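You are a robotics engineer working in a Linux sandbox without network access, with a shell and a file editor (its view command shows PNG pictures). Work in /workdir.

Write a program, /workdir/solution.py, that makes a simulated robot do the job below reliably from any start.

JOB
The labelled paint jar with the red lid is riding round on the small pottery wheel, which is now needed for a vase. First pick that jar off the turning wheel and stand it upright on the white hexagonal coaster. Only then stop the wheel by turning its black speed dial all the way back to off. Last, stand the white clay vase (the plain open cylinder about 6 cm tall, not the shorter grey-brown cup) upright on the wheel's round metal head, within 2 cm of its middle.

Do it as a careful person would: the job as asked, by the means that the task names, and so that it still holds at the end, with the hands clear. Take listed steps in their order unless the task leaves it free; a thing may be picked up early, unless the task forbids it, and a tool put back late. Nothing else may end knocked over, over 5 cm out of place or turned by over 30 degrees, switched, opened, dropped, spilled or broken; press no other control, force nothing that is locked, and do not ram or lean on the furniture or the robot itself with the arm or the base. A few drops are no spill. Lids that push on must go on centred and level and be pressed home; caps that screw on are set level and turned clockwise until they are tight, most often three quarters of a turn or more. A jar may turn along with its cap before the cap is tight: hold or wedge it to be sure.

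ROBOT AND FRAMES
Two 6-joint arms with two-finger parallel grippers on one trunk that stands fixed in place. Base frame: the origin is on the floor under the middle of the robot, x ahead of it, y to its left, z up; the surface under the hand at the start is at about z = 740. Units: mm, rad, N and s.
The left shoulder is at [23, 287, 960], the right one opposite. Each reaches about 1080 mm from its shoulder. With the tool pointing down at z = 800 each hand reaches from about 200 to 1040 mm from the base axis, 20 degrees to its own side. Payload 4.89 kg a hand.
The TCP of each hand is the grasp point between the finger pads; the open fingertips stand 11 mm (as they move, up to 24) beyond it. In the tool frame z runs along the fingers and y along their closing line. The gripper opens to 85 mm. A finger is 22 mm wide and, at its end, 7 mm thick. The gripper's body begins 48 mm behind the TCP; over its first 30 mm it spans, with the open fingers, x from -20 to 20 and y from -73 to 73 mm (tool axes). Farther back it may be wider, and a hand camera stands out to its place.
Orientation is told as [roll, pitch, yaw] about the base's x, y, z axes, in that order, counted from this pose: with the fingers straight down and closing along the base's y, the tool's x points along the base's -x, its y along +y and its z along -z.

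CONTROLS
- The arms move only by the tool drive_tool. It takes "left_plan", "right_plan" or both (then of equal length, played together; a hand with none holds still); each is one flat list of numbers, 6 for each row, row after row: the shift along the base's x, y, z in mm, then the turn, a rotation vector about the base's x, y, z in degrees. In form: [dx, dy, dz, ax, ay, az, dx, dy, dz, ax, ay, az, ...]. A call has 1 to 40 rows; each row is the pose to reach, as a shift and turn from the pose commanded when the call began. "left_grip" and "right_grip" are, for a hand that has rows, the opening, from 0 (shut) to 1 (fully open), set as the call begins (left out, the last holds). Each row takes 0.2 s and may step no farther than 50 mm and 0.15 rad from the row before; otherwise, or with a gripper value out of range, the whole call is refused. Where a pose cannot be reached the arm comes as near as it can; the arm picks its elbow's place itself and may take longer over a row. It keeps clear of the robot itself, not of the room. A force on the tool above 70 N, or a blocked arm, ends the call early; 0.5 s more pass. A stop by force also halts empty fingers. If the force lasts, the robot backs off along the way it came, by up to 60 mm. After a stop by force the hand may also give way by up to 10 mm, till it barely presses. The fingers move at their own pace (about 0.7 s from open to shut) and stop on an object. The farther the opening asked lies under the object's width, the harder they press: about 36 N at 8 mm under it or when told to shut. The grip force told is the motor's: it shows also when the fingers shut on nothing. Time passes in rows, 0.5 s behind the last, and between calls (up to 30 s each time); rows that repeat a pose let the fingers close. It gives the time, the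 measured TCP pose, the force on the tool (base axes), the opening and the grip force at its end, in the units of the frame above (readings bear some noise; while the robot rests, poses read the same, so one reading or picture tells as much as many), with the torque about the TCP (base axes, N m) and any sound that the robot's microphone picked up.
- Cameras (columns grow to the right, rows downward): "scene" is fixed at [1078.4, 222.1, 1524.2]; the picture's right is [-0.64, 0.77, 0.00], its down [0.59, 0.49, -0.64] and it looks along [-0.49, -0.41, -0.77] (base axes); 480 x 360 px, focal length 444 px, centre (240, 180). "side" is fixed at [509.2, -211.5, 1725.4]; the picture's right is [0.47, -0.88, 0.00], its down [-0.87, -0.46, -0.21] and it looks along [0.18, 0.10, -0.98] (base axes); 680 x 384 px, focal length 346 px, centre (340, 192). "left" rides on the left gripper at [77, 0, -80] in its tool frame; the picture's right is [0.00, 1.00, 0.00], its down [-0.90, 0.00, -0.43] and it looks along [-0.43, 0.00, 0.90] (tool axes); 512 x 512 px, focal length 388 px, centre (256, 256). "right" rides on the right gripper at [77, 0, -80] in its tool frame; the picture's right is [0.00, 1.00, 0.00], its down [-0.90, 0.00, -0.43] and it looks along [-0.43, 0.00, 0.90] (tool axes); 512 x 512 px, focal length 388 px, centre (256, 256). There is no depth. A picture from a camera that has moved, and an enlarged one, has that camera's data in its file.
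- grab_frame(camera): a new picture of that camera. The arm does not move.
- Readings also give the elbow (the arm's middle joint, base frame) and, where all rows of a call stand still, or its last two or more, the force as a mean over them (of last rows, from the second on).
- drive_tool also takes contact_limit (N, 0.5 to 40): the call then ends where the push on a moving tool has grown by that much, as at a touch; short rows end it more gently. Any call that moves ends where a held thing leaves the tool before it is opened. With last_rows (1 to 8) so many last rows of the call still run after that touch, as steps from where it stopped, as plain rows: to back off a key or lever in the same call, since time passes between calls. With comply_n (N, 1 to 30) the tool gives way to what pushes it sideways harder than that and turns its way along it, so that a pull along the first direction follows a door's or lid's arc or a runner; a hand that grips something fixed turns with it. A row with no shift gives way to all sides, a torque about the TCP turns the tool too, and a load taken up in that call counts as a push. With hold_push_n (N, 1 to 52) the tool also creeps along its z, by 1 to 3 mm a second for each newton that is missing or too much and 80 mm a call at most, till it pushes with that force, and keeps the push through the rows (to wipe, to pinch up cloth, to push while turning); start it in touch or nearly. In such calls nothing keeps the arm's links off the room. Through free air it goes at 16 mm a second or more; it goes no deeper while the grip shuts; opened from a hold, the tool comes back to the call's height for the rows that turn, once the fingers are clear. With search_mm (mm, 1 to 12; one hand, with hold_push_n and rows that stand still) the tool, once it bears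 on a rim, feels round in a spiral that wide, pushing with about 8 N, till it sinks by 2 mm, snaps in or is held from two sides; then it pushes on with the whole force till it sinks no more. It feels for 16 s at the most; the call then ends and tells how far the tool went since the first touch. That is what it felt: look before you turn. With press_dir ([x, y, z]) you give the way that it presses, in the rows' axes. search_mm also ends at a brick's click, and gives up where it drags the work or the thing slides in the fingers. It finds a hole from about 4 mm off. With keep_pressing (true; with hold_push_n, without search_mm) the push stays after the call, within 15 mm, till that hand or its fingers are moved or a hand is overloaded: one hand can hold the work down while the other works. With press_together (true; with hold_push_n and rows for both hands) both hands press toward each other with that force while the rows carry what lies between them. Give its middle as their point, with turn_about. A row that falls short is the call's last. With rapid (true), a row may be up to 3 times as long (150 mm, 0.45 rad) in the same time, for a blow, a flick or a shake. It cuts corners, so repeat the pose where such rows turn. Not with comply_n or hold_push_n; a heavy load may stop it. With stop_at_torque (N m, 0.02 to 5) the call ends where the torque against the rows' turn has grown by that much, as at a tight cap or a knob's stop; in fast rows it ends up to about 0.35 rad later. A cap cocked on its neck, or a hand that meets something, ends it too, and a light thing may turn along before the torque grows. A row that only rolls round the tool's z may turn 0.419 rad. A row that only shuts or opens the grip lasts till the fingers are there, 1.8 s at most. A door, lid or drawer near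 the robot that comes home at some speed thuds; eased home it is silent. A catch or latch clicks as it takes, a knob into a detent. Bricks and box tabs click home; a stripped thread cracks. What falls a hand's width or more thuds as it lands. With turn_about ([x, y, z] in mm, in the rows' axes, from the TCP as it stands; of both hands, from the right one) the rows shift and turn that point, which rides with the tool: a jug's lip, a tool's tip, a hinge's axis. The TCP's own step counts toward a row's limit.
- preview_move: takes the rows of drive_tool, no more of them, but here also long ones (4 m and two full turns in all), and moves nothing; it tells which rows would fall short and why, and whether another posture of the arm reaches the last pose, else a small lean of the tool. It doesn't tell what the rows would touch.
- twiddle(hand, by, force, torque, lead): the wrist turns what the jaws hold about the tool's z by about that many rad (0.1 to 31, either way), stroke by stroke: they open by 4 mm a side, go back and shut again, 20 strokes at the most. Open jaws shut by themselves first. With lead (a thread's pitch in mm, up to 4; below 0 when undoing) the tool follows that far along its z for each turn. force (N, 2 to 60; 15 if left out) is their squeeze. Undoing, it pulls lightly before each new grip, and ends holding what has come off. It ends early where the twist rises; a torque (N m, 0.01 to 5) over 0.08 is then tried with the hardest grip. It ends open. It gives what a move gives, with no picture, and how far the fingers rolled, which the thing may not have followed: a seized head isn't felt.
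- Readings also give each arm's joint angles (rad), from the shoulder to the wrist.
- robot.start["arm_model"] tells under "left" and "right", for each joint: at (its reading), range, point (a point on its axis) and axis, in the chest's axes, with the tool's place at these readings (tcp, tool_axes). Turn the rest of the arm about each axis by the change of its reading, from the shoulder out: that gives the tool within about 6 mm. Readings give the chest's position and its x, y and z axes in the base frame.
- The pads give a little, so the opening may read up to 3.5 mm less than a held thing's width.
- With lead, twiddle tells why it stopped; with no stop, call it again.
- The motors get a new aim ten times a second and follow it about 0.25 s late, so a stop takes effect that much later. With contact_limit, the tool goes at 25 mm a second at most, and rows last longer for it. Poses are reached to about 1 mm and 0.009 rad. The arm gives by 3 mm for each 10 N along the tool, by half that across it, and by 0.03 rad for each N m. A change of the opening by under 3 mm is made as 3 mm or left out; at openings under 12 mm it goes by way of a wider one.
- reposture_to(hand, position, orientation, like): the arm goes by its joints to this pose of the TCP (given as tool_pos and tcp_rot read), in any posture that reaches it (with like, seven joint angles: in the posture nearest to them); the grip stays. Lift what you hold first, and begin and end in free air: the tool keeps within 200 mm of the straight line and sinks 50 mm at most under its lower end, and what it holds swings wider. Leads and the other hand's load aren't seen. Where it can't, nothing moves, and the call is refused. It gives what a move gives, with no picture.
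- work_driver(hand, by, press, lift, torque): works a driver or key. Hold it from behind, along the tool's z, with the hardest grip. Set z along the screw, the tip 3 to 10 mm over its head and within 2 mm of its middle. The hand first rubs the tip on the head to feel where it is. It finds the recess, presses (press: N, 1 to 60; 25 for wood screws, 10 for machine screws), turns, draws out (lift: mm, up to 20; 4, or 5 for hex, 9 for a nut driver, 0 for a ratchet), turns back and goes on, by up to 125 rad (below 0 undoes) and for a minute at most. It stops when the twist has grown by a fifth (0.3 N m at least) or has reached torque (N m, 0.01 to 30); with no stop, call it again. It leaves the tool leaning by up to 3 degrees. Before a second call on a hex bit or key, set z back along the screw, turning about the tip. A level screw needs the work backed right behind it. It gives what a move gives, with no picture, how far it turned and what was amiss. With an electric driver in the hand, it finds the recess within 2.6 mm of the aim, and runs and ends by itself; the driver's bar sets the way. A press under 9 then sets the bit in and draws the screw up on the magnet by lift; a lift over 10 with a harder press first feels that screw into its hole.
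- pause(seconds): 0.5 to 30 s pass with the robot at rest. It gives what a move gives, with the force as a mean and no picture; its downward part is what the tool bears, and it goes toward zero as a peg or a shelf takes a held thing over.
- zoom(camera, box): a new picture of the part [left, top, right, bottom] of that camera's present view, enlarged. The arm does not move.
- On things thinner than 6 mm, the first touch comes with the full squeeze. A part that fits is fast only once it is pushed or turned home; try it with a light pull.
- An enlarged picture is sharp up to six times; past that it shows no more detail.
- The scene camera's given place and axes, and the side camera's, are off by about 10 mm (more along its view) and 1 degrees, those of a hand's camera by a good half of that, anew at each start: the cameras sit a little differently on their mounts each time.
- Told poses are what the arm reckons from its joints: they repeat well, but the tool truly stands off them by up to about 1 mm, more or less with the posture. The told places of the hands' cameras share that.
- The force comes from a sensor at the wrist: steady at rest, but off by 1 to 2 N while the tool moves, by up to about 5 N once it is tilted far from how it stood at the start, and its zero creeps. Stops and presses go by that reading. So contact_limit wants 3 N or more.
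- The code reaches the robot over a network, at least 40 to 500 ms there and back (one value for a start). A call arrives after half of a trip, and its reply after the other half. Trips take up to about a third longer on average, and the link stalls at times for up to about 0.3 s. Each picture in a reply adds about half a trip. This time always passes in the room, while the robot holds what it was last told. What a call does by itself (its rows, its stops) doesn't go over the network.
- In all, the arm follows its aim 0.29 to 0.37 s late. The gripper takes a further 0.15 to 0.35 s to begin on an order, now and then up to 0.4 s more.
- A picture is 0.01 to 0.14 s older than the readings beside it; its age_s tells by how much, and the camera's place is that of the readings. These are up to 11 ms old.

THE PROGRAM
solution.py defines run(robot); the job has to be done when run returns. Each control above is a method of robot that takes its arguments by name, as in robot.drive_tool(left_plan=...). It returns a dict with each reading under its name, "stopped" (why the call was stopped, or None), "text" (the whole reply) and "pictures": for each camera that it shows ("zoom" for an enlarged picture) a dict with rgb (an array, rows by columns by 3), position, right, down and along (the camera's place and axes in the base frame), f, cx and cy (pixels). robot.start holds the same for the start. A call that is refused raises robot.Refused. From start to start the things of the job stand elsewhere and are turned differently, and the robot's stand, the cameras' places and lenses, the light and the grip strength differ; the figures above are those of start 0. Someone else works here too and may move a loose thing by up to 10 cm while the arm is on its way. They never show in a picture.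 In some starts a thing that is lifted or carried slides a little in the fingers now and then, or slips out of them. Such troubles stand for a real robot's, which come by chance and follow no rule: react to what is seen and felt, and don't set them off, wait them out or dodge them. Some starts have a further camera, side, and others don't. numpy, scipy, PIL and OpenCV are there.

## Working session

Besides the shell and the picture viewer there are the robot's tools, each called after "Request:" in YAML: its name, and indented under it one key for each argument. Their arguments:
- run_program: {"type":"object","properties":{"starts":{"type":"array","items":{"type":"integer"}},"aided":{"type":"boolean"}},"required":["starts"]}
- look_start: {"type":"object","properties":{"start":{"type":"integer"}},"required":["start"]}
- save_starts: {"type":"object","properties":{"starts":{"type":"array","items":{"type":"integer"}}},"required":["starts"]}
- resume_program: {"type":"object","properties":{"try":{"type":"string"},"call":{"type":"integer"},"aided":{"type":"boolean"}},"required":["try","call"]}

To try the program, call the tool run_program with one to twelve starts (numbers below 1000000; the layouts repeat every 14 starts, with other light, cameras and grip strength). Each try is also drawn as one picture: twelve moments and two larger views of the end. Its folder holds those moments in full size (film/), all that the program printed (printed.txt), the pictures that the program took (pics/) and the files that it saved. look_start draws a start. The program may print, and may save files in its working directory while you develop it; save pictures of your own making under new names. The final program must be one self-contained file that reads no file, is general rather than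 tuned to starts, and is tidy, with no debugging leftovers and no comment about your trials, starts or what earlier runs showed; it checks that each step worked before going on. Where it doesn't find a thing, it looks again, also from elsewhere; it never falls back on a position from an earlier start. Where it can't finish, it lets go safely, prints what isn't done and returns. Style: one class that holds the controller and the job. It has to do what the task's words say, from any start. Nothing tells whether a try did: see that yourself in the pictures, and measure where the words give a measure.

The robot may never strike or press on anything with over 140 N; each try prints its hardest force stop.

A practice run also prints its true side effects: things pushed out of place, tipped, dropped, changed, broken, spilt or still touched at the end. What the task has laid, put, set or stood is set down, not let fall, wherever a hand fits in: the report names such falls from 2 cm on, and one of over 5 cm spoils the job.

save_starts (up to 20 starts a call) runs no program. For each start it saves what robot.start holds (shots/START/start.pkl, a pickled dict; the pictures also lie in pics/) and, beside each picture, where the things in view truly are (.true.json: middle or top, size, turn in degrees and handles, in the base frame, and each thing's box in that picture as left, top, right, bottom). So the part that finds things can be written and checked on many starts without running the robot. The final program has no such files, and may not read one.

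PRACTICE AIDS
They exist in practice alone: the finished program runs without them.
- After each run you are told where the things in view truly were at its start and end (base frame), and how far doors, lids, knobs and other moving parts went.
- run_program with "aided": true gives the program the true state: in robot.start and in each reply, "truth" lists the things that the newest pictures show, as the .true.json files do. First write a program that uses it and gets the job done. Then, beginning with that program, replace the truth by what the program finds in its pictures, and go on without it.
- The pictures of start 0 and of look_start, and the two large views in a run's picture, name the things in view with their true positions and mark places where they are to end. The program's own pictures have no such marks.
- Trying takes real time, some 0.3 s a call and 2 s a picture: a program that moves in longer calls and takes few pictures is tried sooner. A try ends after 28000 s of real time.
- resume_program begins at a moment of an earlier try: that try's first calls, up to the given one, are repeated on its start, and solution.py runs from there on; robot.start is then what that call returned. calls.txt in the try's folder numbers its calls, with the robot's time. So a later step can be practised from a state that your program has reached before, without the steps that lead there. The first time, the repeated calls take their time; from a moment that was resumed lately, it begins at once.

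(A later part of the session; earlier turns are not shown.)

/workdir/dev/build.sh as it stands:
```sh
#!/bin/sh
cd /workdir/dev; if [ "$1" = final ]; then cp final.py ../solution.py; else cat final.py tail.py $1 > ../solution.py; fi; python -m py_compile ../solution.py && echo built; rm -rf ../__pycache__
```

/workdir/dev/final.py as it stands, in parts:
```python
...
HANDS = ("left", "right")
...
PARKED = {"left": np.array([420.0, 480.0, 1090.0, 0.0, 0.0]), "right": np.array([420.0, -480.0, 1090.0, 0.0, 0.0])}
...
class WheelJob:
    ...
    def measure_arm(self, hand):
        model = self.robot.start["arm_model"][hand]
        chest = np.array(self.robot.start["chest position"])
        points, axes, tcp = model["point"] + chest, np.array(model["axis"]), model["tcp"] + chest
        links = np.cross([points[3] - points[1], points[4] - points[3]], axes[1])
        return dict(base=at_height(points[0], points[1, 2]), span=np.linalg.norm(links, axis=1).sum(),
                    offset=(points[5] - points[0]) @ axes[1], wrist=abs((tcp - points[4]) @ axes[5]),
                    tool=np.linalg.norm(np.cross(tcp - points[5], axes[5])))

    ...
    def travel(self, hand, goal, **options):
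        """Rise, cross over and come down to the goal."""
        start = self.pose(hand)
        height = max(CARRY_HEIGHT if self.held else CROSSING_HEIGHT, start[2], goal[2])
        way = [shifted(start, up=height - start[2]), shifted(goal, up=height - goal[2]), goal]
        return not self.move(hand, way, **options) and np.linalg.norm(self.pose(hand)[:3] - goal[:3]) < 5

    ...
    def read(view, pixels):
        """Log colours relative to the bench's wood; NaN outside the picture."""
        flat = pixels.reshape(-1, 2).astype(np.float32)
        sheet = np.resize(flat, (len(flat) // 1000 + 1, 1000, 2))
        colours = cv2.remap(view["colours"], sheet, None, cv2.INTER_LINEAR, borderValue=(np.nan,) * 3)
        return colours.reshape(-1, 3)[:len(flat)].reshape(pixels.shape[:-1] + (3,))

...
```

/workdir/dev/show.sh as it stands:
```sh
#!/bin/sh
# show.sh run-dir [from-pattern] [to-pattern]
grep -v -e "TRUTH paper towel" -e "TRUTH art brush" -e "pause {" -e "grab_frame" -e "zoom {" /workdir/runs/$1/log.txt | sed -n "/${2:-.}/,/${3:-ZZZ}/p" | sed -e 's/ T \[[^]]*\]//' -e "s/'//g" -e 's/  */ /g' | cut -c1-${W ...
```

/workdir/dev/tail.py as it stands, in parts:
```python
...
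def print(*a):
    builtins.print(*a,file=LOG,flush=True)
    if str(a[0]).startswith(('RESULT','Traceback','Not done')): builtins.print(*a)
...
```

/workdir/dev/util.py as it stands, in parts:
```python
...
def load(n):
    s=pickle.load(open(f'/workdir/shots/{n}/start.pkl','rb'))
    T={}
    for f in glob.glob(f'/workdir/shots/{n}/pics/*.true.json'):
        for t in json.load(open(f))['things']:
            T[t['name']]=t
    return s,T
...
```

```bash
cd /workdir; python dev/rec.py '034*' | cut -c1-700
```

```text
== 034_start70
pick set[541 -192 781 10 40 ]
INJECT jar 110 of 433 MOVED damp clay cup [830. -240. 774.] F:0.97 [795.6 -192.8 778.9] -175 0.08984793432963348 err [-2.4 0.2 0.9] STAND set[820 85 774 35 5 ] F:0.96 [819. 84.9 763.7] 122 -0.053627023162303014 err [0. 0.9 -3.3] STAND set[863 212 774 64 -45 ] pick set[541 -192 781 -41 40 ] RESULT jar [539. -190. 777.] [541. -193. 743.] pick FAIL pick set[975 -155 883 8 17]
INJECT vase 40 of 246 nf0.93 F:0.95 [799.4 11.6 760.1] 106 0.0 err [0.4 3.6 -1.9] STAND set[649 -1 781 5 -45 ] pick set[975 -155 883 8 17] RESULT vase [977. -155. 873.] [976. -155. 842.]
== 034_start71
pick set[501 -35 781 27 40 ]
INJECT jar 117 of 505 MOVED damp clay cup [868. -132. 774.] F:0.96 [825.4 -102.1 774.9] -137 -0.06479075656605676 err [-0.6 -2.1 -0.1] STAND set[811 64 774 14 5 ] F:0.92 [812.4 62.2 762.5] -79 0.13428198998414248 err [1.4 -3.8 -3.5] STAND set[641 -20 774 -26 -65 ] pick set[501 -35 781 27 40 ] RESULT jar [501. -36. 777.] [503. -34. 743.] pick set[1009 -49 883 -29 50 ]
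INJECT vase 112 of 360 nf0.88 nf0.55 nf0.45 nf0.24 nf0.33 Traceback (most recent call last):
== 034_start72
pick set[322 310 781 60 40 ]
INJECT jar 112 of 460 DROP#32 MOVED damp clay cup [645. 428. 774.] F:0.95 [603.9 455.5 775.1] -111 0.0 err [-1.1 -0.5 -1.9] STAND BLOCKED#56 F:0.95 [603.1 454.7 772.9] -109 0.08383114000806237 err [-1.9 -1.3 -4.1] STAND BLOCKED#80 F:0.95 [604.7 455.5 774.3] -110 0.0 err [-0.3 -0.5 -2.7] STAND BLOCKED#101 F:0.95 [603.5 455.5 773.5] -110 0.04993761694389223 err [-1.5 -0.5 -3.5] STAND BLOCKED#125 F:0.94 [603.9 455.9 774.1] -110 0.010543474778202859 err [-0.1 -0.1 -2.9] STAND BLOCKED#146 F:0.95 [603.5 455.9 774.1] -109 0.010068972744568505 err [-0.5 -0.1 -2.9] STAND BLOCKED#170 F:0.94 [605.1 456.5 769.5] -112 0.23106039778237614 err [1.1 -0.5 -7.5] STAND BLOCKED#194 F:0.95 [602.7 456.5 774.1] -1
== 034_start73
pick set[791 134 781 28 40 ]
INJECT jar 113 of 236 F:0.92 [786.6 63.6 765.5] -174 0.0 err [-1.4 -1.4 -1.5] STAND set[565 58 774 27 -45 ] pick set[791 134 781 28 40 ] RESULT jar [788. 134. 777.] [792. 136. 743.] pick set[975 -16 883 -22 35 ]
INJECT vase 41 of 438 nf0.92 F:0.96 [919.1 430. 765.5] 93 0.052486388108147805 err [0.1 0. 2.5] STAND set[649 -25 781 -26 25 ] pick set[975 -16 883 -22 35 ] RESULT vase [976. -17. 873.] [976. -14. 842.]
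== 034_start74
pick set[762 220 781 39 40 ]
INJECT jar 117 of 372 F:0.91 [903.7 107.4 762.3] 19 0.10252720636109218 err [1.7 0.4 -4.7] STAND set[693 -55 774 -37 5 ] F:0.91 [695.6 -55.6 762.1] 61 0.06201115420356959 err [2.6 1.4 -3.9] STAND BLOCKED#84 set[864 113 774 -11 45 ] pick set[762 220 781 -5 40 ] RESULT jar [759. 222. 777.] [761. 221. 743.] pick set[976 -85 883 12 22]
INJECT vase 118 of 321 nf0.92 F:0.97 [811.7 94.8 763.1] 93 0.11194994053851398 err [-1.3 0.8 0.1] STAND set[650 69 781 -19 -45 ] pick set[976 -85 883 12 22] RESULT vase [976. -86. 873.] [976. -85. 842.]
== 034_start75
pick FAIL pick set[369 381 781 68 40 ]
INJECT jar 116 of 426 nf0.38 nf0.53 F:0.87 [389.6 581.5 765.5] -162 0.049937616943892246 err [-2.4 -0.5 -1.5] STAND set[530 639 774 30 5 ] F:0.91 [539.1 644. 764.9] 125 -0.07749291127375911 err [0.1 -0. -2.1] STAND set[530 519 774 28 25 ] pick FAIL pick FAIL pick set[369 381 781 68 40 ] RESULT jar [370. 380. 777.] [370. 382. 743.] pick set[750 579 883 23 0 ]
INJECT vase 106 of 434 nf0.92 F:0.9 [354.4 627.6 765.9] 166 0.08948182616966022 err [-1.6 -0.4 2.9] STAND set[530 400 781 14 -65 ] pick set[750 579 883 23 0 ] RESULT vase [750. 580. 873.] [750. 580. 842.]
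```

```bash
cd /workdir; W=170 sh dev/show.sh 034_start71 'INJECT vase' 'Traceback' | head -70; W=170 sh dev/show.sh 034_start72 'INJECT jar' | grep -e "contact_limit: 8" -e "_grip: 0.0" -e "TRUTH" | head -50
```

```text
INJECT vase 112 of 360
 #132 t=338.9 l rows=9 {} -> [981.5 197.5 924.9 -7.9 50.3] F [ 0.4 -3. 0.6] open 46.1 29.7 
 TRUTH dry clay vase [983. 198. 916.] tilt 0 now None
 #133 t=340.4 l rows=4 {left_grip: 0.64} -> [988.7 137.2 925.1 -13. 49.8] F [ 0.4 -2.9 1. ] open 54.8 0.0 heard: click, thud
 TRUTH dry clay vase [997. 268. 772.] tilt 176 now None
 #134 t=342.6 l rows=3 {left_grip: 0.0} -> [988.7 137.4 925.1 -13. 49.8] F [ 0.5 -2.9 0.9] open 0.0 24.6 
 TRUTH dry clay vase [999. 268. 771.] tilt 179 now None
let_go
 #135 t=344.9 l rows=3 {left_grip: 1.0} -> [988.7 137.4 925.1 -13. 49.8] F [ 0.8 -2.8 1.5] open 85.3 0.1 
 #136 t=347.4 l rows=9 {} -> [949.4 146.7 995.2 -13. 49.8] F [ 0.6 -3.4 1.4] open 85.3 0.0 
 #137 t=349.9 l rows=9 {left_grip: 1.0} -> [945.3 144.4 960.7 -9.3 14.8] F [-0.3 -1.4 1.7] open 85.3 0.1 
 search vase z 849 [(0.66, [980.5, 27.7]), (0.48, [1043.0, 0.9])] err [ -18.5 -240.3]
find_fallen vase [988.7 137.4 803. ]
 body vase [33] 0.61 [1064.7 -18.6 771.5] -15 0.0 err [ 65.7 -286.6 0.5]
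 #140 t=354.9 l rows=8 {left_grip: 1.0} -> [922.8 19.4 999.5 -14.8 25.2] F [ 0.1 -2. 0.5] open 85.3 0.1 
park left
 #143 t=361.6 l rows=24 {left_grip: 1.0} -> [ 420. 479.5 1090.2 -0.2 0.1] F [-0.3 -0.8 0.8] open 85.3 0.0 
 #144 t=366.6 r rows=21 {right_grip: 1.0} -> [ 983.8 -320.3 1000.2 74.8 43. ] F [ 1. 1.9 -0.1] open 84.7 0.0 
 body vase [34, 35] 0.55 [1045.5 -4.2 785.9] -75 0.0 err [ 46.5 -272.2 14.9]
 #147 t=371.9 r rows=15 {right_grip: 1.0} -> [ 778.3 44.2 1030.4 23.9 36.3] F [ 0.2 0.6 -1.3] open 84.7 0.0 
 search vase z 803 [(0.49, [990.5, 186.3]), (0.4, [929.0, -26.6])] err [ -8.5 -81.7]
find_fallen vase [988.7 137.4 803. ]
 body vase [36] 0.47 [988.7 185.4 771.5] -90 0.0 err [-10.3 -82.6 0.5]
park right
 #150 t=380.1 r rows=21 {right_grip: 1.0} -> [ 420. -479.7 1090.1 0.1 -0.1] F [0.6 0.8 0.1] open 84.7 0.1 
 #151 t=384.8 l rows=20 {left_grip: 1.0} -> [944.7 306.4 999.3 -69.8 22. ] F [ 0.9 -1. 1.1] open 85.3 0.0 
 #154 t=390.1 l rows=17 {left_grip: 1.0} -> [ 889.7 103.4 1000.1 40.1 22.1] F [-0.7 -0.3 0.1] open 85.3 0.1 
 body vase [37, 38] 0.45 [998.3 195. 776.3] -150 0.0 err [ -0.7 -73. 5.3]
park left
 #157 t=396.8 l rows=22 {left_grip: 1.0} -> [ 420.3 479. 1090.2 -0. 0.2] F [-0.5 -0.7 0.5] open 85.3 0.0 
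 search vase z 803 [(0.78, [760.1, -523.2]), (0.77, [794.5, -552.4]), (0.67, [65.0, -434.1])] err [-238.9 -791.2]
 search vase z 803 [(0.64, [634.0, -566.2]), (0.6, [36.4, -505.8]), (0.59, [561.6, -429.3])] err [-365. -834.2]
 #162 t=407.1 l rows=27 {left_grip: 1.0} -> [ 680. -336.3 1029.9 -67.1 33. ] F [ 0.5 -1.1 1. ] open 85.3 0.0 
 search vase z 803 [(0.67, [660.6, -526.6]), (0.56, [897.9, -675.6])] err [-338.4 -794.6]
 #165 t=410.0 l rows=22 {left_grip: 1.0} -> [ 666.3 -378.3 1029.5 -72.7 32. ] F [ 0.7 -1.3 0.8] open 85.3 0.1 
 search vase z 0 [(0.0, None)] err None
park left
 #168 t=412.3 l rows=28 {left_grip: 1.0} -> [ 662. -373.2 1054.9 -72.6 32.2] F [ 0.6 -1.3 1.1] open 85.3 0.0 
 #169 t=415.1 r rows=10 {right_grip: 1.0} -> [ 567.4 -531.5 1029.5 -27.3 12.2] F [-0.3 -0.2 0.3] open 84.7 0.0 
 search vase z 803 [(0.62, [674.1, -562.9]), (0.49, [629.0, -611.8])] err [-324.9 -830.9]
 #172 t=422.1 r rows=25 {right_grip: 1.0} -> [ 210.3 -553.1 1030.1 164.5 29.7] F [0.8 1.4 1.3] open 84.7 0.1 
 search vase z 803 [(0.09, [125.3, -357.6]), (0.05, [129.3, -406.9])] err [-873.7 -625.6]
 #175 t=425.4 r rows=27 {right_grip: 1.0} -> [ 280.6 -528.6 1030.6 128.1 22.6] F [0.1 1.2 0.6] open 84.7 0.0 
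 search vase z 0 [(0.0, None)] err None
 #178 t=427.5 r rows=23 {right_grip: 1.0} -> [ 280.5 -528.6 1030.6 127.7 22.6] F [0.4 1.4 0.7] open 84.7 0.0 
 search vase z 803 [(0.11, [377.1, -381.4]), (0.1, [366.6, -329.2])] err [-621.9 -649.4]
 #181 t=429.7 r rows=18 {right_grip: 1.0} -> [ 280. -528. 1030.7 127.7 22.6] F [0.4 1.7 1.1] open 84.7 0.1 
 search vase z 803 [(0.12, [365.9, -329.7]), (0.08, [343.3, -299.6])] err [-633.1 -597.7]
 #184 t=431.9 r rows=17 {right_grip: 1.0} -> [ 279.6 -526. 1030.5 127.2 22.1] F [0.8 1.4 0.9] open 84.7 0.0 
 search vase z 803 [(0.03, [250.0, 8.9]), (0.02, [248.6, 201.3])] err [-749. -259.1]
park right
 #187 t=434.7 r rows=23 {right_grip: 1.0} -> [ 278. -527. 1089.5 127.1 22.2] F [0.8 1. 0.7] open 84.7 0.0 
 #188 t=440.0 l rows=23 {left_grip: 1.0} -> [ 401.1 259.7 1030.3 -4.6 -6. ] F [-0.8 -0.1 0. ] open 85.3 0.1 
 search vase z 803 [(0.51, [498.7, 200.6]), (0.37, [500.2, 163.0])] err [-500.3 -67.4]
 #191 t=443.6 l rows=8 {left_grip: 1.0} -> [ 401.5 481.1 1030.3 33.1 -6.1] F [-0.5 -0.6 0.4] open 85.3 0.0 
 search vase z 803 [(0.39, [506.8, 427.0]), (0.34, [551.2, 359.4])] err [-492.2 159. ]
 #194 t=447.1 l rows=7 {left_grip: 1.0} -> [ 380.5 670.3 1029.2 57.4 3.1] F [-0.1 -0.7 0.3] open 85.3 0.1 
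 search vase z 803 [(0.35, [497.0, 545.5]), (0.31, [467.5, 530.0])] err [-502. 277.5]
 #197 t=450.6 l rows=7 {left_grip: 1.0} -> [ 496.9 600.6 1030.5 38.7 27. ] F [-1.1 -0.8 0.1] open 85.3 0.0 
 search vase z 803 [(0.47, [654.3, 640.9]), (0.31, [617.3, 617.7])] err [-344.7 372.9]
 #200 t=454.0 l rows=7 {left_grip: 1.0} -> [ 610.2 476. 1030.1 19.8 -3.2] F [-1. -0.5 0.6] open 85.3 0.1 
 search vase z 803 [(0.47, [755.8, 585.5]), (0.43, [735.5, 614.2])] err [-243.2 317.5]
 #203 t=457.6 l rows=8 {left_grip: 1.0} -> [ 621.2 260.1 1029.7 -2.5 -5.9] F [-1.3 0.5 -0.4] open 85.3 0.1 
 search vase z 803 [(0.4, [764.7, 114.5]), (0.37, [653.3, 305.1])] err [-234.3 -153.5]
find_fallen vase [620. 260. 0.]
 body vase [54] 0.67 [644. 284. 771.5] -150 0.0 err [-355. 16. 0.5]
 #206 t=465.1 l rows=18 {left_grip: 1.0} -> [ 666.7 410.4 999.7 -100. 21.7] F [ 0.2 -0.3 0.5] open 85.3 0.0 
 #209 t=470.9 l rows=20 {left_grip: 1.0} -> [ 532.8 219.7 1000. 29.9 22.2] F [-0.7 -0.3 0.4] open 85.3 0.1 
 body vase [55, 56] 0.24 [629.6 260. 761.9] 30 0.0 err [-369.4 -8. -9.1]
 #212 t=475.6 l rows=12 {left_grip: 1.0} -> [ 620.4 39.6 1030. -22.4 -5.9] F [-1.8 0.8 0.9] open 85.3 0.1 
 TRUTH red paint jar [605. 456. 777.] tilt 85 now None
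 TRUTH damp clay cup [645. 428. 774.] tilt 0 now None
 #33 t=95.9 l rows=3 {left_grip: 0.0} -> [605.9 510.9 925.2 33.9 40. ] F [0.2 0.7 3.4] open 0.0 19.5 
 #55 t=142.6 l rows=8 {contact_limit: 8, left_grip: 0.85} -> [602.6 452.3 826.6 68.9 25. ] F [ 0. -0.3 2.5] open 72.3 0.0 
 #56 t=144.4 l rows=11 {contact_limit: 8} -> [603.5 452.8 812.1 69. 25.1] F [-0.7 0. 4. ] open 73.0 0.2 stopped in row 6 (left hand): the force on the tool changed by as 
 #79 t=191.4 l rows=7 {contact_limit: 8, left_grip: 0.85} -> [602.2 451.7 824.7 70.6 24.9] F [0.4 0.1 2.3] open 72.3 0.1 
 #80 t=193.2 l rows=11 {contact_limit: 8} -> [602.1 452.3 812.3 70.7 25.1] F [-0.5 0.2 3.6] open 72.3 0.4 stopped in row 6 (left hand): the force on the tool changed by a
 #100 t=236.1 l rows=8 {contact_limit: 8, left_grip: 0.96} -> [605.1 455.6 825.9 -19.6 44.8] F [-0.3 1.6 1.5] open 81.3 0.1 
 #101 t=238.6 l rows=11 {contact_limit: 8} -> [604.6 455.7 795. -20. 45.5] F [0.2 0.9 2.4] open 81.3 0.0 stopped in row 9 (left hand): the force on the tool changed by as
 #124 t=285.6 l rows=7 {contact_limit: 8, left_grip: 0.85} -> [602.9 453.4 826.1 70.2 25. ] F [0.5 0.1 2.2] open 72.3 0.0 
 #125 t=287.6 l rows=12 {contact_limit: 8} -> [602.5 453. 811.2 70.3 25. ] F [-0.5 -0.3 3.6] open 72.3 0.6 stopped in row 7 (left hand): the force on the tool changed by 
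 #145 t=331.5 l rows=8 {contact_limit: 8, left_grip: 0.96} -> [603.6 455.9 825.8 -20.1 45. ] F [0.1 1.2 1.4] open 81.3 0.0 
 #146 t=334.0 l rows=11 {contact_limit: 8} -> [603.9 456. 794.9 -20.6 45. ] F [0.8 2.1 2.3] open 81.3 0.4 stopped in row 9 (left hand): the force on the tool changed by a
 #169 t=382.4 l rows=7 {contact_limit: 8, left_grip: 0.85} -> [602.8 453.7 826.8 70.5 25. ] F [0.3 0.4 1.8] open 72.3 0.0 
 #170 t=384.3 l rows=12 {contact_limit: 8} -> [602.7 453.5 810.6 70.9 25.2] F [ 0.1 -0.3 3.5] open 73.0 0.4 stopped in row 7 (left hand): the force on the tool changed by
 #193 t=432.3 l rows=8 {contact_limit: 8, left_grip: 0.85} -> [604.5 454.1 821.5 68.8 25.1] F [0.6 0.8 1.9] open 72.3 0.1 
 #194 t=434.2 l rows=12 {contact_limit: 8} -> [604.4 453.9 809.3 68.9 25.2] F [0.3 0.7 3.9] open 72.3 1.1 stopped in row 6 (left hand): the force on the tool changed by a
 #214 t=478.2 l rows=8 {contact_limit: 8, left_grip: 0.96} -> [603.1 456.8 826. -19.8 44.8] F [-0.1 2.2 1.2] open 81.3 0.1 
 #215 t=480.7 l rows=11 {contact_limit: 8} -> [602.9 456.9 795. -19.8 45.3] F [0.2 1.3 1.8] open 81.3 0.1 stopped in row 9 (left hand): the force on the tool changed by a
 #235 t=525.8 l rows=8 {contact_limit: 8, left_grip: 0.96} -> [603.3 457.2 825.6 -19.5 45.1] F [0.3 2.1 1. ] open 81.3 0.0 
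 #236 t=528.2 l rows=11 {contact_limit: 8} -> [603.1 455.8 795.2 -19.7 45.3] F [0.3 1.7 1.4] open 81.3 0.2 stopped in row 9 (left hand): the force on the tool changed by 
```

```bash
cd /workdir; sed -n 160,190p runs/034_start71/calls.txt | tr '\n' ';'; cat dev/exp28.py; cat > dev/exp32.py <<'E'

def run(robot):
    j=WheelJob.__new__(WheelJob); j.robot=robot; j.state=robot.start; j.held=None
    st=pickle.loads(bytes.fromhex('@@')); robot.start.update(st)
    j.arms={h:j.measure_arm(h) for h in HANDS}
    def say(t): builtins.print(t,' | '.join(l for l in j.state['text'].split('\n') if not any(k in l for k in ('force','torque','chest','opening','time_s')))[:1100])
    say('start')
    j.travel('left',PARKED['left']); say('park left')
    j.travel('right',PARKED['right']); say('park right')
E
python - <<'E'
import pickle,glob
print(glob.glob('/workdir/shots/*')[:3])
s=pickle.load(open('/workdir/shots/1/start.pkl','rb'))
import numpy as np
d={'arm_model':s['arm_model'],'chest position':s['chest position']}
print(s['arm_model']['left'])
t=open('/workdir/dev/exp32.py').read().replace('@@',pickle.dumps(d).hex()); open('/workdir/dev/exp32.py','w').write(t)
E
sh dev/build.sh exp32.py
```

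```text
160 399.1 s pause;161 399.1 s grab_frame;162 407.1 s drive_tool;163 408.2 s pause;164 408.3 s grab_frame;165 410.0 s drive_tool;166 411.1 s pause;167 411.1 s grab_frame;168 412.3 s drive_tool;169 415.1 s drive_tool;170 416.1 s pause;171 416.2 s grab_frame;172 422.1 s drive_tool;173 423.2 s pause;174 423.3 s grab_frame;175 425.4 s drive_tool;176 426.5 s pause;177 426.5 s grab_frame;178 427.5 s drive_tool;179 428.6 s pause;180 428.7 s grab_frame;181 429.7 s drive_tool;182 430.8 s pause;183 430.8 s grab_frame;184 431.9 s drive_tool;185 432.9 s pause;186 433.0 s grab_frame;187 434.7 s drive_tool;188 440.0 s drive_tool;189 441.1 s pause;190 441.1 s grab_frame;
def run(robot):
    j=WheelJob(robot); rng=np.random.default_rng(int(robot.start['left_tool_pos'][0]*10)); bad=0; n=0
    for k in range(260):
        pt=np.array([rng.uniform(250,700),rng.uniform(-450,850),770.])
        cost,hand,pose=cheapest(j.viewpoint(h,pt,1030,azimuth=rng.uniform(-180,180),least_slant=rng.choice([12,40])) for h in HANDS)
        if np.isinf(cost) or np.hypot(*pose[:2])>800 or pose[0]>700: continue
        j.use(hand); a=j.pose(hand); n+=1
        if not j.travel(hand,pose) or abs(wrap(j.pose(hand)[3]-pose[3]))>3:
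            bad+=1; print('FAIL',hand,a,'->',pose,'at',j.pose(hand),'slack',j.slack(hand,j.pose(hand)),j.state['stopped'],j.state[hand+'_joint angles'],j.state['text'][:150].replace('\n',' '))
            j.park(hand)
            if np.linalg.norm(j.pose(hand)[:3]-PARKED[hand][:3])>10: print('STUCK',j.pose(hand)); break
    print('RESULT',n,bad)
['/workdir/shots/3', '/workdir/shots/2057', '/workdir/shots/54']
{'at': [-0.08604, 0.25674, 0.0, 1.54339, 1.80031, 1.56923, -0.08151], 'range': [[-2.96706, 2.96706], [-1.65806, 1.95477], [0.0, 0.0], [0.03491, 2.86234], [-1.15192, 4.76475], [-2.96706, 2.96706], [-3.05433, 3.05433]], 'point': [[60.0, 420.0, 0.0], [71.9, 282.5, 0.0], [71.9, 282.5, 0.0], [168.1, 422.3, 411.1], [548.4, 455.1, 321.9], [559.4, 328.6, 321.9], [659.0, 337.0, 221.9]], 'axis': [[0.0, 0.0, -1.0], [-0.086, 0.9963, 0.0], [0.0, 0.0, 0.0], [-0.086, 0.9963, 0.0], [0.086, -0.9963, 0.0], [0.9963, 0.086, 0.0001], [-0.0002, 0.0016, 1.0]], 'slides': [False, False, False, False, False, False, False], 'tcp': [659.0, 336.8, 79.9], 'tool_axes': [[-1.0, -0.0046, -0.0002], [-0.0046, 1.0, -0.0016], [0.0002, -0.0016, -1.0]]}
built
```

Request:
resume_program:
  try: "034_start71"
  call: 165
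  aided: true

```text
start 71: the program ran to its end; ended at 412 s after 2 calls; force stops 0; side effects: dry vase tipped; dry vase was dropped, not set down; red paint was dropped, not set down; dry clay vase was let fall 13 cm into its place; picture: runs/035_start71/film.png
truly, at the start (base frame, mm): red paint jar middle [1003.0, -36.0, 872.0], turned 121.0 degrees; hexagonal clay coaster middle [503.0, -34.0, 743.0], turned 120.0 degrees; wheel speed dial middle [937.0, 25.0, 794.0], turned to 60.0 degrees (shut 0.0, open 120.0); dry clay vase middle [970.0, 308.0, 771.0], turned 97.0 degrees; top of the wheel head top [1011.0, -49.0, 842.0], turned 131.0 degrees; unpainted clay star middle [758.0, -229.0, 752.0], turned -135.0 degrees; water sprayer trigger middle [979.0, -250.0, 920.0], turned to -0.0 degrees (shut 0.0, open 20.0); water jug middle [891.0, -332.0, 812.0], turned 115.0 degrees; round clay coaster middle [619.0, -230.0, 743.0], turned -135.0 degrees; water bowl middle [750.0, -417.0, 768.0], turned -135.0 degrees; damp clay bowl middle [808.0, -171.0, 762.0], turned -135.0 degrees; clay roller middle [591.0, -406.0, 765.0], turned -135.0 degrees; lump of soft clay middle [533.0, -343.0, 766.0]; ware board middle [778.0, -134.0, 744.0], turned -135.0 degrees; canvas board middle [548.0, -364.0, 746.0], turned -135.0 degrees; damp clay cup middle [866.0, -109.0, 774.0], turned -135.0 degrees
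truly, at the end (base frame, mm): red paint jar middle [501.0, -36.0, 777.0], turned 113.0 degrees; hexagonal clay coaster middle [503.0, -34.0, 743.0], turned 120.0 degrees; wheel speed dial middle [937.0, 25.0, 794.0], turned to 0.0 degrees (shut 0.0, open 120.0); dry clay vase middle [999.0, 268.0, 771.0], turned -131.0 degrees; top of the wheel head top [1011.0, -49.0, 842.0], turned -110.0 degrees; clay roller middle [591.0, -406.0, 765.0], turned -135.0 degrees; water bowl middle [750.0, -417.0, 768.0], turned -135.0 degrees; art brush middle [811.0, -589.0, 866.0], turned -117.0 degrees; lump of soft clay middle [533.0, -343.0, 766.0]; art brush middle [840.0, -571.0, 864.0], turned -40.0 degrees; art brush middle [822.0, -592.0, 866.0], turned -85.0 degrees; art brush middle [838.0, -584.0, 866.0], turned -37.0 degrees; canvas board middle [548.0, -364.0, 746.0], turned -135.0 degrees; wooden modelling spatula middle [670.0, -482.0, 742.0], turned -45.0 degrees; water jug middle [891.0, -332.0, 812.0], turned 115.0 degrees; round clay coaster middle [619.0, -230.0, 743.0], turned -135.0 degrees
truly, parts that move: wheel speed dial turns from 0 (shut) to 120 (open) degrees: 60 at the start, -0 to 60 on the way, 0 at the end; water sprayer trigger turns from 0 (shut) to 20 (open) degrees: -0 at the start, -0 to -0 on the way, -0 at the end; kitchen scale tare button slides from 0 (shut) to 2 (open) mm: -0 at the start, -0 to -0 on the way, -0 at the end; wheel head turns from 0 (shut) to 180 (open) degrees: 13744.7 at the start, 13744.7 to 112345 on the way, 112345 at the end; top drawer slides from 0 (shut) to 304 (open) mm: 0 at the start, 0 to 0 on the way, 0 at the end; heat dial turns from 0 (shut) to 120 (open) degrees: 0 at the start, 0 to 0 on the way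, 0 at the end; power knob turns from 0 (shut) to 70 (open) degrees: 0 at the start, 0 to 0 on the way, 0 at the end
start left_tool_pos: [666.1, -378.3, 1029.7] | left_tcp_rot: [0.0, -0.559, -1.269] | left_joint angles: [0.719, 1.269, 0.0, 0.042, 1.801, 1.292, -0.478] | left_elbow: [359.9, 146.9, 1086.8] | left hand out of reach, approached as far as the arm can: row 3 (row 3: joint 3 at its end (1 is at the shoulder); short by 32.0 mm and 0.07 rad) | right_tool_pos: [419.9, -479.5, 1090.1] | right_tcp_rot: [-0.004, 0.002, 0.002] | right_joint angles: [-0.538, -0.363, 0.0, 1.998, 1.635, 1.574, -0.539] | right_elbow: [-66.1, -337.1, 1357.1] | left joints allow a turn about the tool's z of: [2.443, -3.491]
park left left_tool_pos: [665.7, -376.9, 1037.5] | left_tcp_rot: [0.002, -0.562, -1.269] | left_joint angles: [0.719, 1.269, 0.0, 0.021, 1.782, 1.29, -0.478] | left_elbow: [361.0, 148.2, 1086.0] | left hand out of reach, approached as far as the arm can: row 1 (row 1: joint 3 at its end (1 is at the shoulder); short by 8.0 mm and 0.0 rad) | right_tool_pos: [419.9, -479.6, 1090.1] | right_tcp_rot: [-0.004, 0.004, 0.002] | right_joint angles: [-0.538, -0.363, 0.0, 1.998, 1.635, 1.574, -0.539] | right_elbow: [-66.1, -337.1, 1357.1] | left joints allow a turn about the tool's z of: [2.443, -3.491]
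park right left_tool_pos: [665.6, -377.3, 1036.9] | left_tcp_rot: [0.002, -0.562, -1.267] | left_joint angles: [0.719, 1.271, 0.0, 0.019, 1.782, 1.29, -0.478] | left_elbow: [361.2, 147.0, 1086.1] | right_tool_pos: [420.0, -479.7, 1090.0] | right_tcp_rot: [0.002, -0.005, 0.002] | right_joint angles: [-0.543, -0.368, 0.0, 2.002, 1.639, 1.567, -0.545] | right_elbow: [-66.8, -334.9, 1356.9] | right joints allow a turn about the tool's z of: [3.491, -2.443]
```

```bash
cd /workdir; ls; ls dev; cat dev/build.sh; sed -n 1,330p dev/final.py
```

```text
dev
pics
runs
shots
solution.py
start0
__pycache__
a.txt
a1.txt
a2.txt
a3.txt
ba.py
base.py
build.sh
c.txt
cal.pkl
crops.py
ev.py
exp1.py
exp20.py
exp21.py
exp22.py
exp23.py
exp24.py
exp25.py
exp26.py
exp27.py
exp28.py
exp29.py
exp30.py
exp31.py
exp32.py
fcal.py
fcal2.py
final.py
final_v1.py
final_v2.py
final_v3.py
final_v4.py
final_v5.py
final_v6.py
fing.py
geo.py
geo2.py
geo3.py
held.py
held2.py
hex.pkl
j0.txt
j1.txt
kin.py
lifts.py
m.png
m2.png
mont.py
mount.py
mounts.pkl
p1.py
p10.py
p11.py
p12.py
p13.py
p14.py
p2.py
p3.py
p4.py
p5.py
p6.py
p7.py
p8.py
p9.py
patch.py
per.py
rec.py
seat.pkl
show.sh
shv.py
side.py
side2.py
sim2d.py
st1.py
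t_c1.py
t_cal.py
t_conf.py
t_det.py
t_f1.py
t_f2.py
t_f3.py
t_f4.py
t_fall.py
t_ff.py
t_ff2.py
t_g.py
t_hex.py
t_hex2.py
t_hex3.py
t_hex4.py
t_hov.py
t_in.py
t_ly.py
t_ly2.py
t_ly3.py
t_m.py
t_mouth.py
t_plan.py
t_prof.py
t_raise.py
t_s1.py
t_s2.py
t_s3.py
t_s4.py
t_sure.py
t_v3.py
t_v4.py
t_vase.py
t_vase2.py
tail.py
tr.py
tr2.py
util.py
v.txt
v0.txt
v1.txt
vase_c.pkl
vu.py
#!/bin/sh
cd /workdir/dev; if [ "$1" = final ]; then cp final.py ../solution.py; else cat final.py tail.py $1 > ../solution.py; fi; python -m py_compile ../solution.py && echo built; rm -rf ../__pycache__
"""Move the paint jar from the turning wheel to the hexagonal coaster, stop the wheel, stand the vase on it.

Lengths are in mm and angles in degrees. A pose is [x, y, z, azimuth, tilt]: the fingers close along a level line
and lean forward from the vertical by the tilt, toward the azimuth. A thing's place is the middle of its top.
"""
import cv2
import numpy as np
from scipy.optimize import least_squares
from scipy.spatial.transform import Rotation

HANDS = ("left", "right")
OTHER = {"left": "right", "right": "left"}
PARKED = {"left": np.array([420.0, 480.0, 1090.0, 0.0, 0.0]), "right": np.array([420.0, -480.0, 1090.0, 0.0, 0.0])}
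UP = np.array([0.0, 0.0, 1.0])
FINGERS_DOWN = np.diag([-1.0, 1.0, -1.0])
FULL_OPENING = 85.0
LENS_PLACE = np.array([77.0, 0.0, -80.0])
LENS_AXES = Rotation.from_euler("zy", [90, -25.47], degrees=True).as_matrix()
AIM = 18.0  # between the fingers' direction and the line of sight to what is looked at
ELBOW_ROOM = 270.0  # how near a hand may come to its shoulder's upright axis or to the parked hand
CHEST_FRONT = 170.0

BENCH = 740.0
CROSSING_HEIGHT, CARRY_HEIGHT = 960.0, 925.0
SURVEY_HEIGHT, SURVEY_RADIUS, SEARCH_HALF = 1030.0, 780.0, 168.0
TOP = {"coaster": 747.0, "wheel": 842.0, "dial": 792.0}
HEIGHT = {"jar": 63.4, "vase": 63.0}
RADIUS = {"jar": 27.0, "vase": 24.0, "coaster": 38.0, "wheel": 60.1, "dial": 15.0}
PROFILE = {"jar": ([0, 13.4, 24, 55, 59.5], [25.5, 25.7, 27, 27, 25.2]),  # depths under the top, radii there
           "vase": ([0, 4, 55, 62.5], [22.5, 23.3, 22.5, 21.3])}
PAN_RADIUS, PAN_TOP = 86.7, 833.5
HOUSING_TOP, HOUSING_HALF = 786.0, (42.0, 88.0)  # the deck round the dial
DIAL_DISTANCE, DIAL_BAR_TOP = 105.0, 805.5
DIAL_OFF = 60.0
GRIP_DEPTH = {"jar": 29.0, "vase": 22.0}
LEAST_TILT = {"jar": 40.0, "vase": 0.0}
TOLERANCE = {"jar": 10.0, "vase": 13.0}
HOVER = dict(back=40.0, up=70.0)
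PLAY, FUNNEL_PLAY = 18.0, 25.0  # how much wider the fingers open than a thing at rest, and than the circling jar
OFF_AXIS = 7.0  # how far from a fallen thing's axis it is gripped
TRIES = 10
ROLL = 400.0  # how far from where it was lost a fallen thing is looked for
SURE = {"jar": 0.88, "vase": 0.8, "coaster": 0.92, "wheel": 0.68, "dial": 0.8, "corners": 0.75,
        "jar body": 0.72, "vase body": 0.85}
LIKELY, POSSIBLE = 0.6, 0.45


def heading(angle):
    angle = np.radians(angle)
    return np.stack([np.cos(angle), np.sin(angle), np.zeros_like(angle)], -1)


def bearing(vector):
    return np.degrees(np.arctan2(vector[..., 1], vector[..., 0]))


def wrap(angle):
    return (angle + 180) % 360 - 180


def apart(a, b):
    return np.linalg.norm((a - b)[..., :2], axis=-1)


def unit(vectors):
    return vectors / np.linalg.norm(vectors, axis=-1, keepdims=True)


def at_height(point, z):
    return np.array([point[0], point[1], z])


def combinations(*values):
    return np.stack(np.meshgrid(*values, indexing="ij"), -1).reshape(-1, len(values)).astype(float)


def grid(centre, half, step):
    side = np.arange(-half, half + step / 2, step)
    return centre + combinations(side, side, [0])


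def cheapest(choices):
    return min(choices, key=lambda choice: choice[0])


def tool_axes(poses):
    angles = np.asarray(poses)[..., [4, 3]] * [-1, 1]
    return Rotation.from_euler("yz", angles, degrees=True).as_matrix() @ FINGERS_DOWN


def shifted(poses, back=0.0, up=0.0):
    poses = np.array(poses, float)
    poses[..., :3] += up * UP - back * heading(poses[..., 3])
    return poses


def redness(colours):
    red, green, blue = np.moveaxis(colours, -1, 0)
    return np.minimum(red - green, red - 2 * green + blue)


def whiteness(colours):
    red, _, blue = np.median(np.nan_to_num(colours), axis=1).T
    return np.clip(3.6 * (blue - red) + 0.9 * blue, 0, 1)


class WheelJob:
    def __init__(self, robot):
        self.robot = robot
        self.state = robot.start
        self.arms = {hand: self.measure_arm(hand) for hand in HANDS}
        self.mounts = {hand: (LENS_PLACE, LENS_AXES, 0.0) for hand in HANDS}
        self.wood = {camera: np.median(self.log_colours(picture), axis=(0, 1))
                     for camera, picture in robot.start["pictures"].items()}
        for hand in HANDS:
            self.calibrate(hand, robot.start["pictures"][hand])
        self.overviews = [self.make_view(*item) for item in robot.start["pictures"].items()]
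        self.places = {}
        self.hand = None
        self.held = None
        self.failed_grips = []

    # ---- Reach and clearance ----

    def measure_arm(self, hand):
        model = self.robot.start["arm_model"][hand]
        chest = np.array(self.robot.start["chest position"])
        points, axes, tcp = model["point"] + chest, np.array(model["axis"]), model["tcp"] + chest
        links = np.cross([points[3] - points[1], points[4] - points[3]], axes[1])
        return dict(base=at_height(points[0], points[1, 2]), span=np.linalg.norm(links, axis=1).sum(),
                    offset=(points[5] - points[0]) @ axes[1], wrist=abs((tcp - points[4]) @ axes[5]),
                    tool=np.linalg.norm(np.cross(tcp - points[5], axes[5])))

    def outward(self, hand, point):
        """The azimuth at which the arm stretches straight toward a point."""
        arm = self.arms[hand]
        sine = arm["offset"] / np.maximum(apart(point, arm["base"]), abs(arm["offset"]))
        return bearing(point - arm["base"]) - np.degrees(np.arcsin(sine))

    def slack(self, hand, poses):
        """How far the poses lie inside the arm's reach."""
        arm = self.arms[hand]
        along = tool_axes(poses)[..., 2]
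        wrist = poses[..., :3] - arm["tool"] * along
        across = heading(self.outward(hand, wrist) + 90)
        link = arm["wrist"] * unit(np.cross(along, across))
        stretch = np.linalg.norm(wrist - link - arm["offset"] * across - arm["base"], axis=-1)
        parked = PARKED[OTHER[hand]][:3]
        inner = np.min([apart(wrist, arm["base"]), apart(wrist, parked), apart(poses[..., :3], parked)], 0)
        return np.min([arm["span"] - stretch, inner - ELBOW_ROOM, wrist[..., 0] - CHEST_FRONT], 0)

    @staticmethod
    def fingertip(opening):
        return np.sqrt(57.5 ** 2 - (opening / 2 - 5.7) ** 2) - 33

    def hull(self, poses, opening):
        """Points on the outside of the fingers, the gripper and its camera."""
        tip, half = self.fingertip(opening), opening / 2
        edges = [((11, half, tip), (11, half, tip - 37)), ((11, half + 7, tip), (13, half + 14, tip - 7)),
                 ((13, half + 14, tip - 7), (14, half + 32, tip - 48)), ((20, 0, -50), (20, half + 20, -50)),
                 ((20, half + 30, -50), (20, 73, -95)), ((38, 0, -95), (27, 27, -95))]
        points = np.vstack([np.linspace(a, b, 4) for a, b in edges])
        camera = np.vstack([np.linspace((40, 15, -95), (86, 15, -84), 4), (97, 15, -107)])
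        points = np.vstack([points, points * [-1, 1, 1], camera])
        points = np.vstack([points, points * [1, -1, 1]])
        return poses[..., None, :3] + points @ np.swapaxes(tool_axes(poses), -1, -2)

    def gaps(self, poses, opening, but):
        """The gaps between the hand and the bench and each known thing, taken as an upright cylinder or cone."""
        points = self.hull(poses, opening)
        shapes = [(place, RADIUS[name], DIAL_BAR_TOP if name == "dial" else place[2], 0)
                  for name, place in self.places.items() if name != but]
        if "dial" in self.places:
            wheel, dial = self.places["wheel"], self.places["dial"]
            shapes += [(wheel, PAN_RADIUS, PAN_TOP, 0.3)]
            shapes += [(dial + shift * np.cross(self.front(dial), UP), 46, HOUSING_TOP, 0) for shift in (-40, 0, 40)]
        gaps = [points[..., 2] - BENCH]
        for centre, radius, top, flare in shapes:
            above = points[..., 2] - top
            beside = apart(points, centre) - radius - flare * np.minimum(above, 0)
            outside = np.hypot(np.maximum(beside, 0), np.maximum(above, 0))
            gaps.append(outside + np.minimum(np.maximum(beside, above), 0))
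        return np.min(gaps, -1)

    def strain(self, hand, stages, opening, but, least_gap=1.0):
        """A cost for each choice of a run of poses: infinite where one is out of reach or too near something."""
        slack = np.min([self.slack(hand, poses) for poses in stages], 0)
        gaps = np.min([self.gaps(poses, opening, but) for poses in stages], 0)
        twist = np.abs(wrap(stages[0][:, 3] - self.outward(hand, stages[0][:, :3])))
        cost = np.abs(stages[0][:, 4]) + 0.15 * twist + 0.04 * np.maximum(35 - slack, 0) ** 2
        cost += (0.3 * np.maximum(20 - gaps, 0) ** 2 + 3000 * (gaps < 1)).sum(0) + (0 if hand == self.hand else 5)
        for pose in self.failed_grips:
            alike = np.abs(heading(stages[0][:, 3]) @ heading(pose[3])) > 0.75
            cost += 2000 * (alike & (apart(stages[0], pose) < 30))
        return np.where((slack > 6) & (gaps.min(0) > least_gap) & (twist < 100), cost, np.inf)

    # ---- Motion ----

    def frame(self, hand):
        turn = Rotation.from_euler("xyz", self.state[hand + "_tcp_rot"]).as_matrix()
        return np.array(self.state[hand + "_tool_pos"]), turn @ FINGERS_DOWN

    def pose(self, hand):
        position, axes = self.frame(hand)
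        azimuth = wrap(bearing(axes[:, 1]) - 90)
        return np.r_[position, azimuth, np.degrees(np.arctan2(axes[:, 2] @ heading(azimuth), -axes[2, 2]))]

    def opening(self, hand):
        return self.state[hand + "_opening"]

    def send(self, hand, rows, opening=None, **options):
        if opening is not None:
            options[hand + "_grip"] = float(np.clip(opening / FULL_OPENING, 0, 1))
        self.state = self.robot.drive_tool(**{hand + "_plan": np.ravel(rows).tolist()}, **options)
        return self.state["stopped"]

    def follow(self, hand, poses, **options):
        """Run through the poses, one to a row; gives the reason for a stop, or None."""
        position, axes = self.frame(hand)
        for part in np.array_split(poses, (len(poses) - 1) // 40 + 1):
            turns = Rotation.from_matrix(tool_axes(part) @ axes.T).as_rotvec(degrees=True)
            stopped = self.send(hand, np.hstack([part[:, :3] - position, turns]), **options)
            if stopped:
                return stopped
            position, axes = part[-1, :3], tool_axes(part[-1])
        return None

    def bent(self, hand, poses):
        """The poses, moved toward the shoulder or away from it where the reach runs out, in steps that a row allows."""
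        nudges = np.pad(2 * heading(self.outward(hand, poses[:, :3])), ((0, 0), (0, 2)))
        for _ in range(100):
            slack = self.slack(hand, poses)
            poses = poses + nudges * (np.sign(self.slack(hand, poses + nudges) - slack) * (slack < 4))[:, None]
        steps = zip(np.vstack([self.pose(hand), poses]), poses)
        return np.vstack([np.linspace(a, b, int(np.linalg.norm((b - a)[:3]) / 48) + 2)[1:] for a, b in steps])

    def move(self, hand, goals, step=40.0, **options):
        """Go from goal to goal in straight lines, as far as the reach allows, with about this step to a row."""
        poses, start = [], self.pose(hand)
        for goal in goals:
            way = goal - start
            rows = max(np.linalg.norm(way[:3]) / step, np.linalg.norm(way[3:]) / 7.5)
            if rows > 0.02:
                ramp = np.r_[0.5, np.ones(int(np.ceil(rows)) - 1), 0.5]
                poses.extend(start + way * np.cumsum(ramp)[:, None] / ramp.sum())
            start = goal
        return self.follow(hand, self.bent(hand, np.array(poses + [start])), **options)

    def travel(self, hand, goal, **options):
        """Rise, cross over and come down to the goal."""
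        start = self.pose(hand)
        height = max(CARRY_HEIGHT if self.held else CROSSING_HEIGHT, start[2], goal[2])
        way = [shifted(start, up=height - start[2]), shifted(goal, up=height - goal[2]), goal]
        return not self.move(hand, way, **options) and np.linalg.norm(self.pose(hand)[:3] - goal[:3]) < 5

    def set_opening(self, hand, opening):
        self.send(hand, np.zeros((3, 6)), opening=opening)

    def park(self, hand):
        self.travel(hand, PARKED[hand], opening=FULL_OPENING)

    def use(self, hand):
        """Get the other arm out of this one's way."""
        if hand != self.hand:
            self.park(OTHER[hand])
            self.hand = hand

    # ---- Pictures ----

    @staticmethod
    def log_colours(picture):
        return np.log(cv2.GaussianBlur(picture["rgb"].astype(np.float32), (0, 0), 0.6) + 8)

    def make_view(self, camera, picture):
        view = dict(colours=self.log_colours(picture) - self.wood[camera], f=picture["f"],
                    centre=np.array([picture["cx"], picture["cy"]]) - 0.5)
        if camera not in HANDS:
            axes = np.column_stack([picture[axis] for axis in ("right", "down", "along")])
            return dict(view, place=np.array(picture["position"]), axes=axes)
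        position, axes = self.frame(camera)
        lens_place, lens_axes, _ = self.mounts[camera]
        return dict(view, place=position + axes @ lens_place, axes=axes @ lens_axes)

    def take_view(self, camera):
        self.state = self.robot.pause(seconds=0.5)
        picture = self.robot.grab_frame(camera=camera)["pictures"][camera]
        if camera in HANDS and self.opening(camera) > FULL_OPENING - 1:
            self.calibrate(camera, picture)
        return self.make_view(camera, picture)

    def take_close_view(self, hand, view, point, half):
        """An enlarged picture round a point of the hand's present view."""
        half = half * view["f"] / np.linalg.norm(point - view["place"])
        middle = np.clip(self.project(view, point), half, len(view["colours"]) - half)
        box = [int(edge) for edge in np.r_[middle - half, middle + half]]
        return self.make_view(hand, self.robot.zoom(camera=hand, box=box)["pictures"]["zoom"])

    def without(self, view, name):
        """The view with the part that a standing thing covers blanked out."""
        ring = self.places[name] + (RADIUS[name] + 1) * heading(np.arange(0, 360, 15.0))
        outline = cv2.convexHull(self.project(view, np.vstack([ring, ring - HEIGHT[name] * UP])).astype(np.int32))
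        return dict(view, colours=cv2.fillConvexPoly(view["colours"].copy(), outline, (np.nan,) * 3))

    @staticmethod
    def project(view, points):
        local = (points - view["place"]) @ view["axes"]
        return view["centre"] + view["f"] * local[..., :2] / np.maximum(local[..., 2:], 1.0)

    def shows(self, view, points):
        pixels = self.project(view, points)
        return ((pixels > 0) & (pixels < view["colours"].shape[1::-1])).all(-1)

    @staticmethod
    def read(view, pixels):
        """Log colours relative to the bench's wood; NaN outside the picture."""
        flat = pixels.reshape(-1, 2).astype(np.float32)
        sheet = np.resize(flat, (len(flat) // 1000 + 1, 1000, 2))
        colours = cv2.remap(view["colours"], sheet, None, cv2.INTER_LINEAR, borderValue=(np.nan,) * 3)
        return colours.reshape(-1, 3)[:len(flat)].reshape(pixels.shape[:-1] + (3,))

    def sample(self, view, centres, offsets):
        return self.read(view, self.project(view, centres[:, None] + offsets))

    @staticmethod
    def vote(contrast, among=True):
        """From -1 to 1: how much of an outline shows the contrast that it should."""
        among = np.broadcast_to(among, contrast.shape)
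        return (np.nan_to_num(np.tanh(contrast)) * among).sum(-1) / np.maximum(among.sum(-1), 1)

    @staticmethod
```

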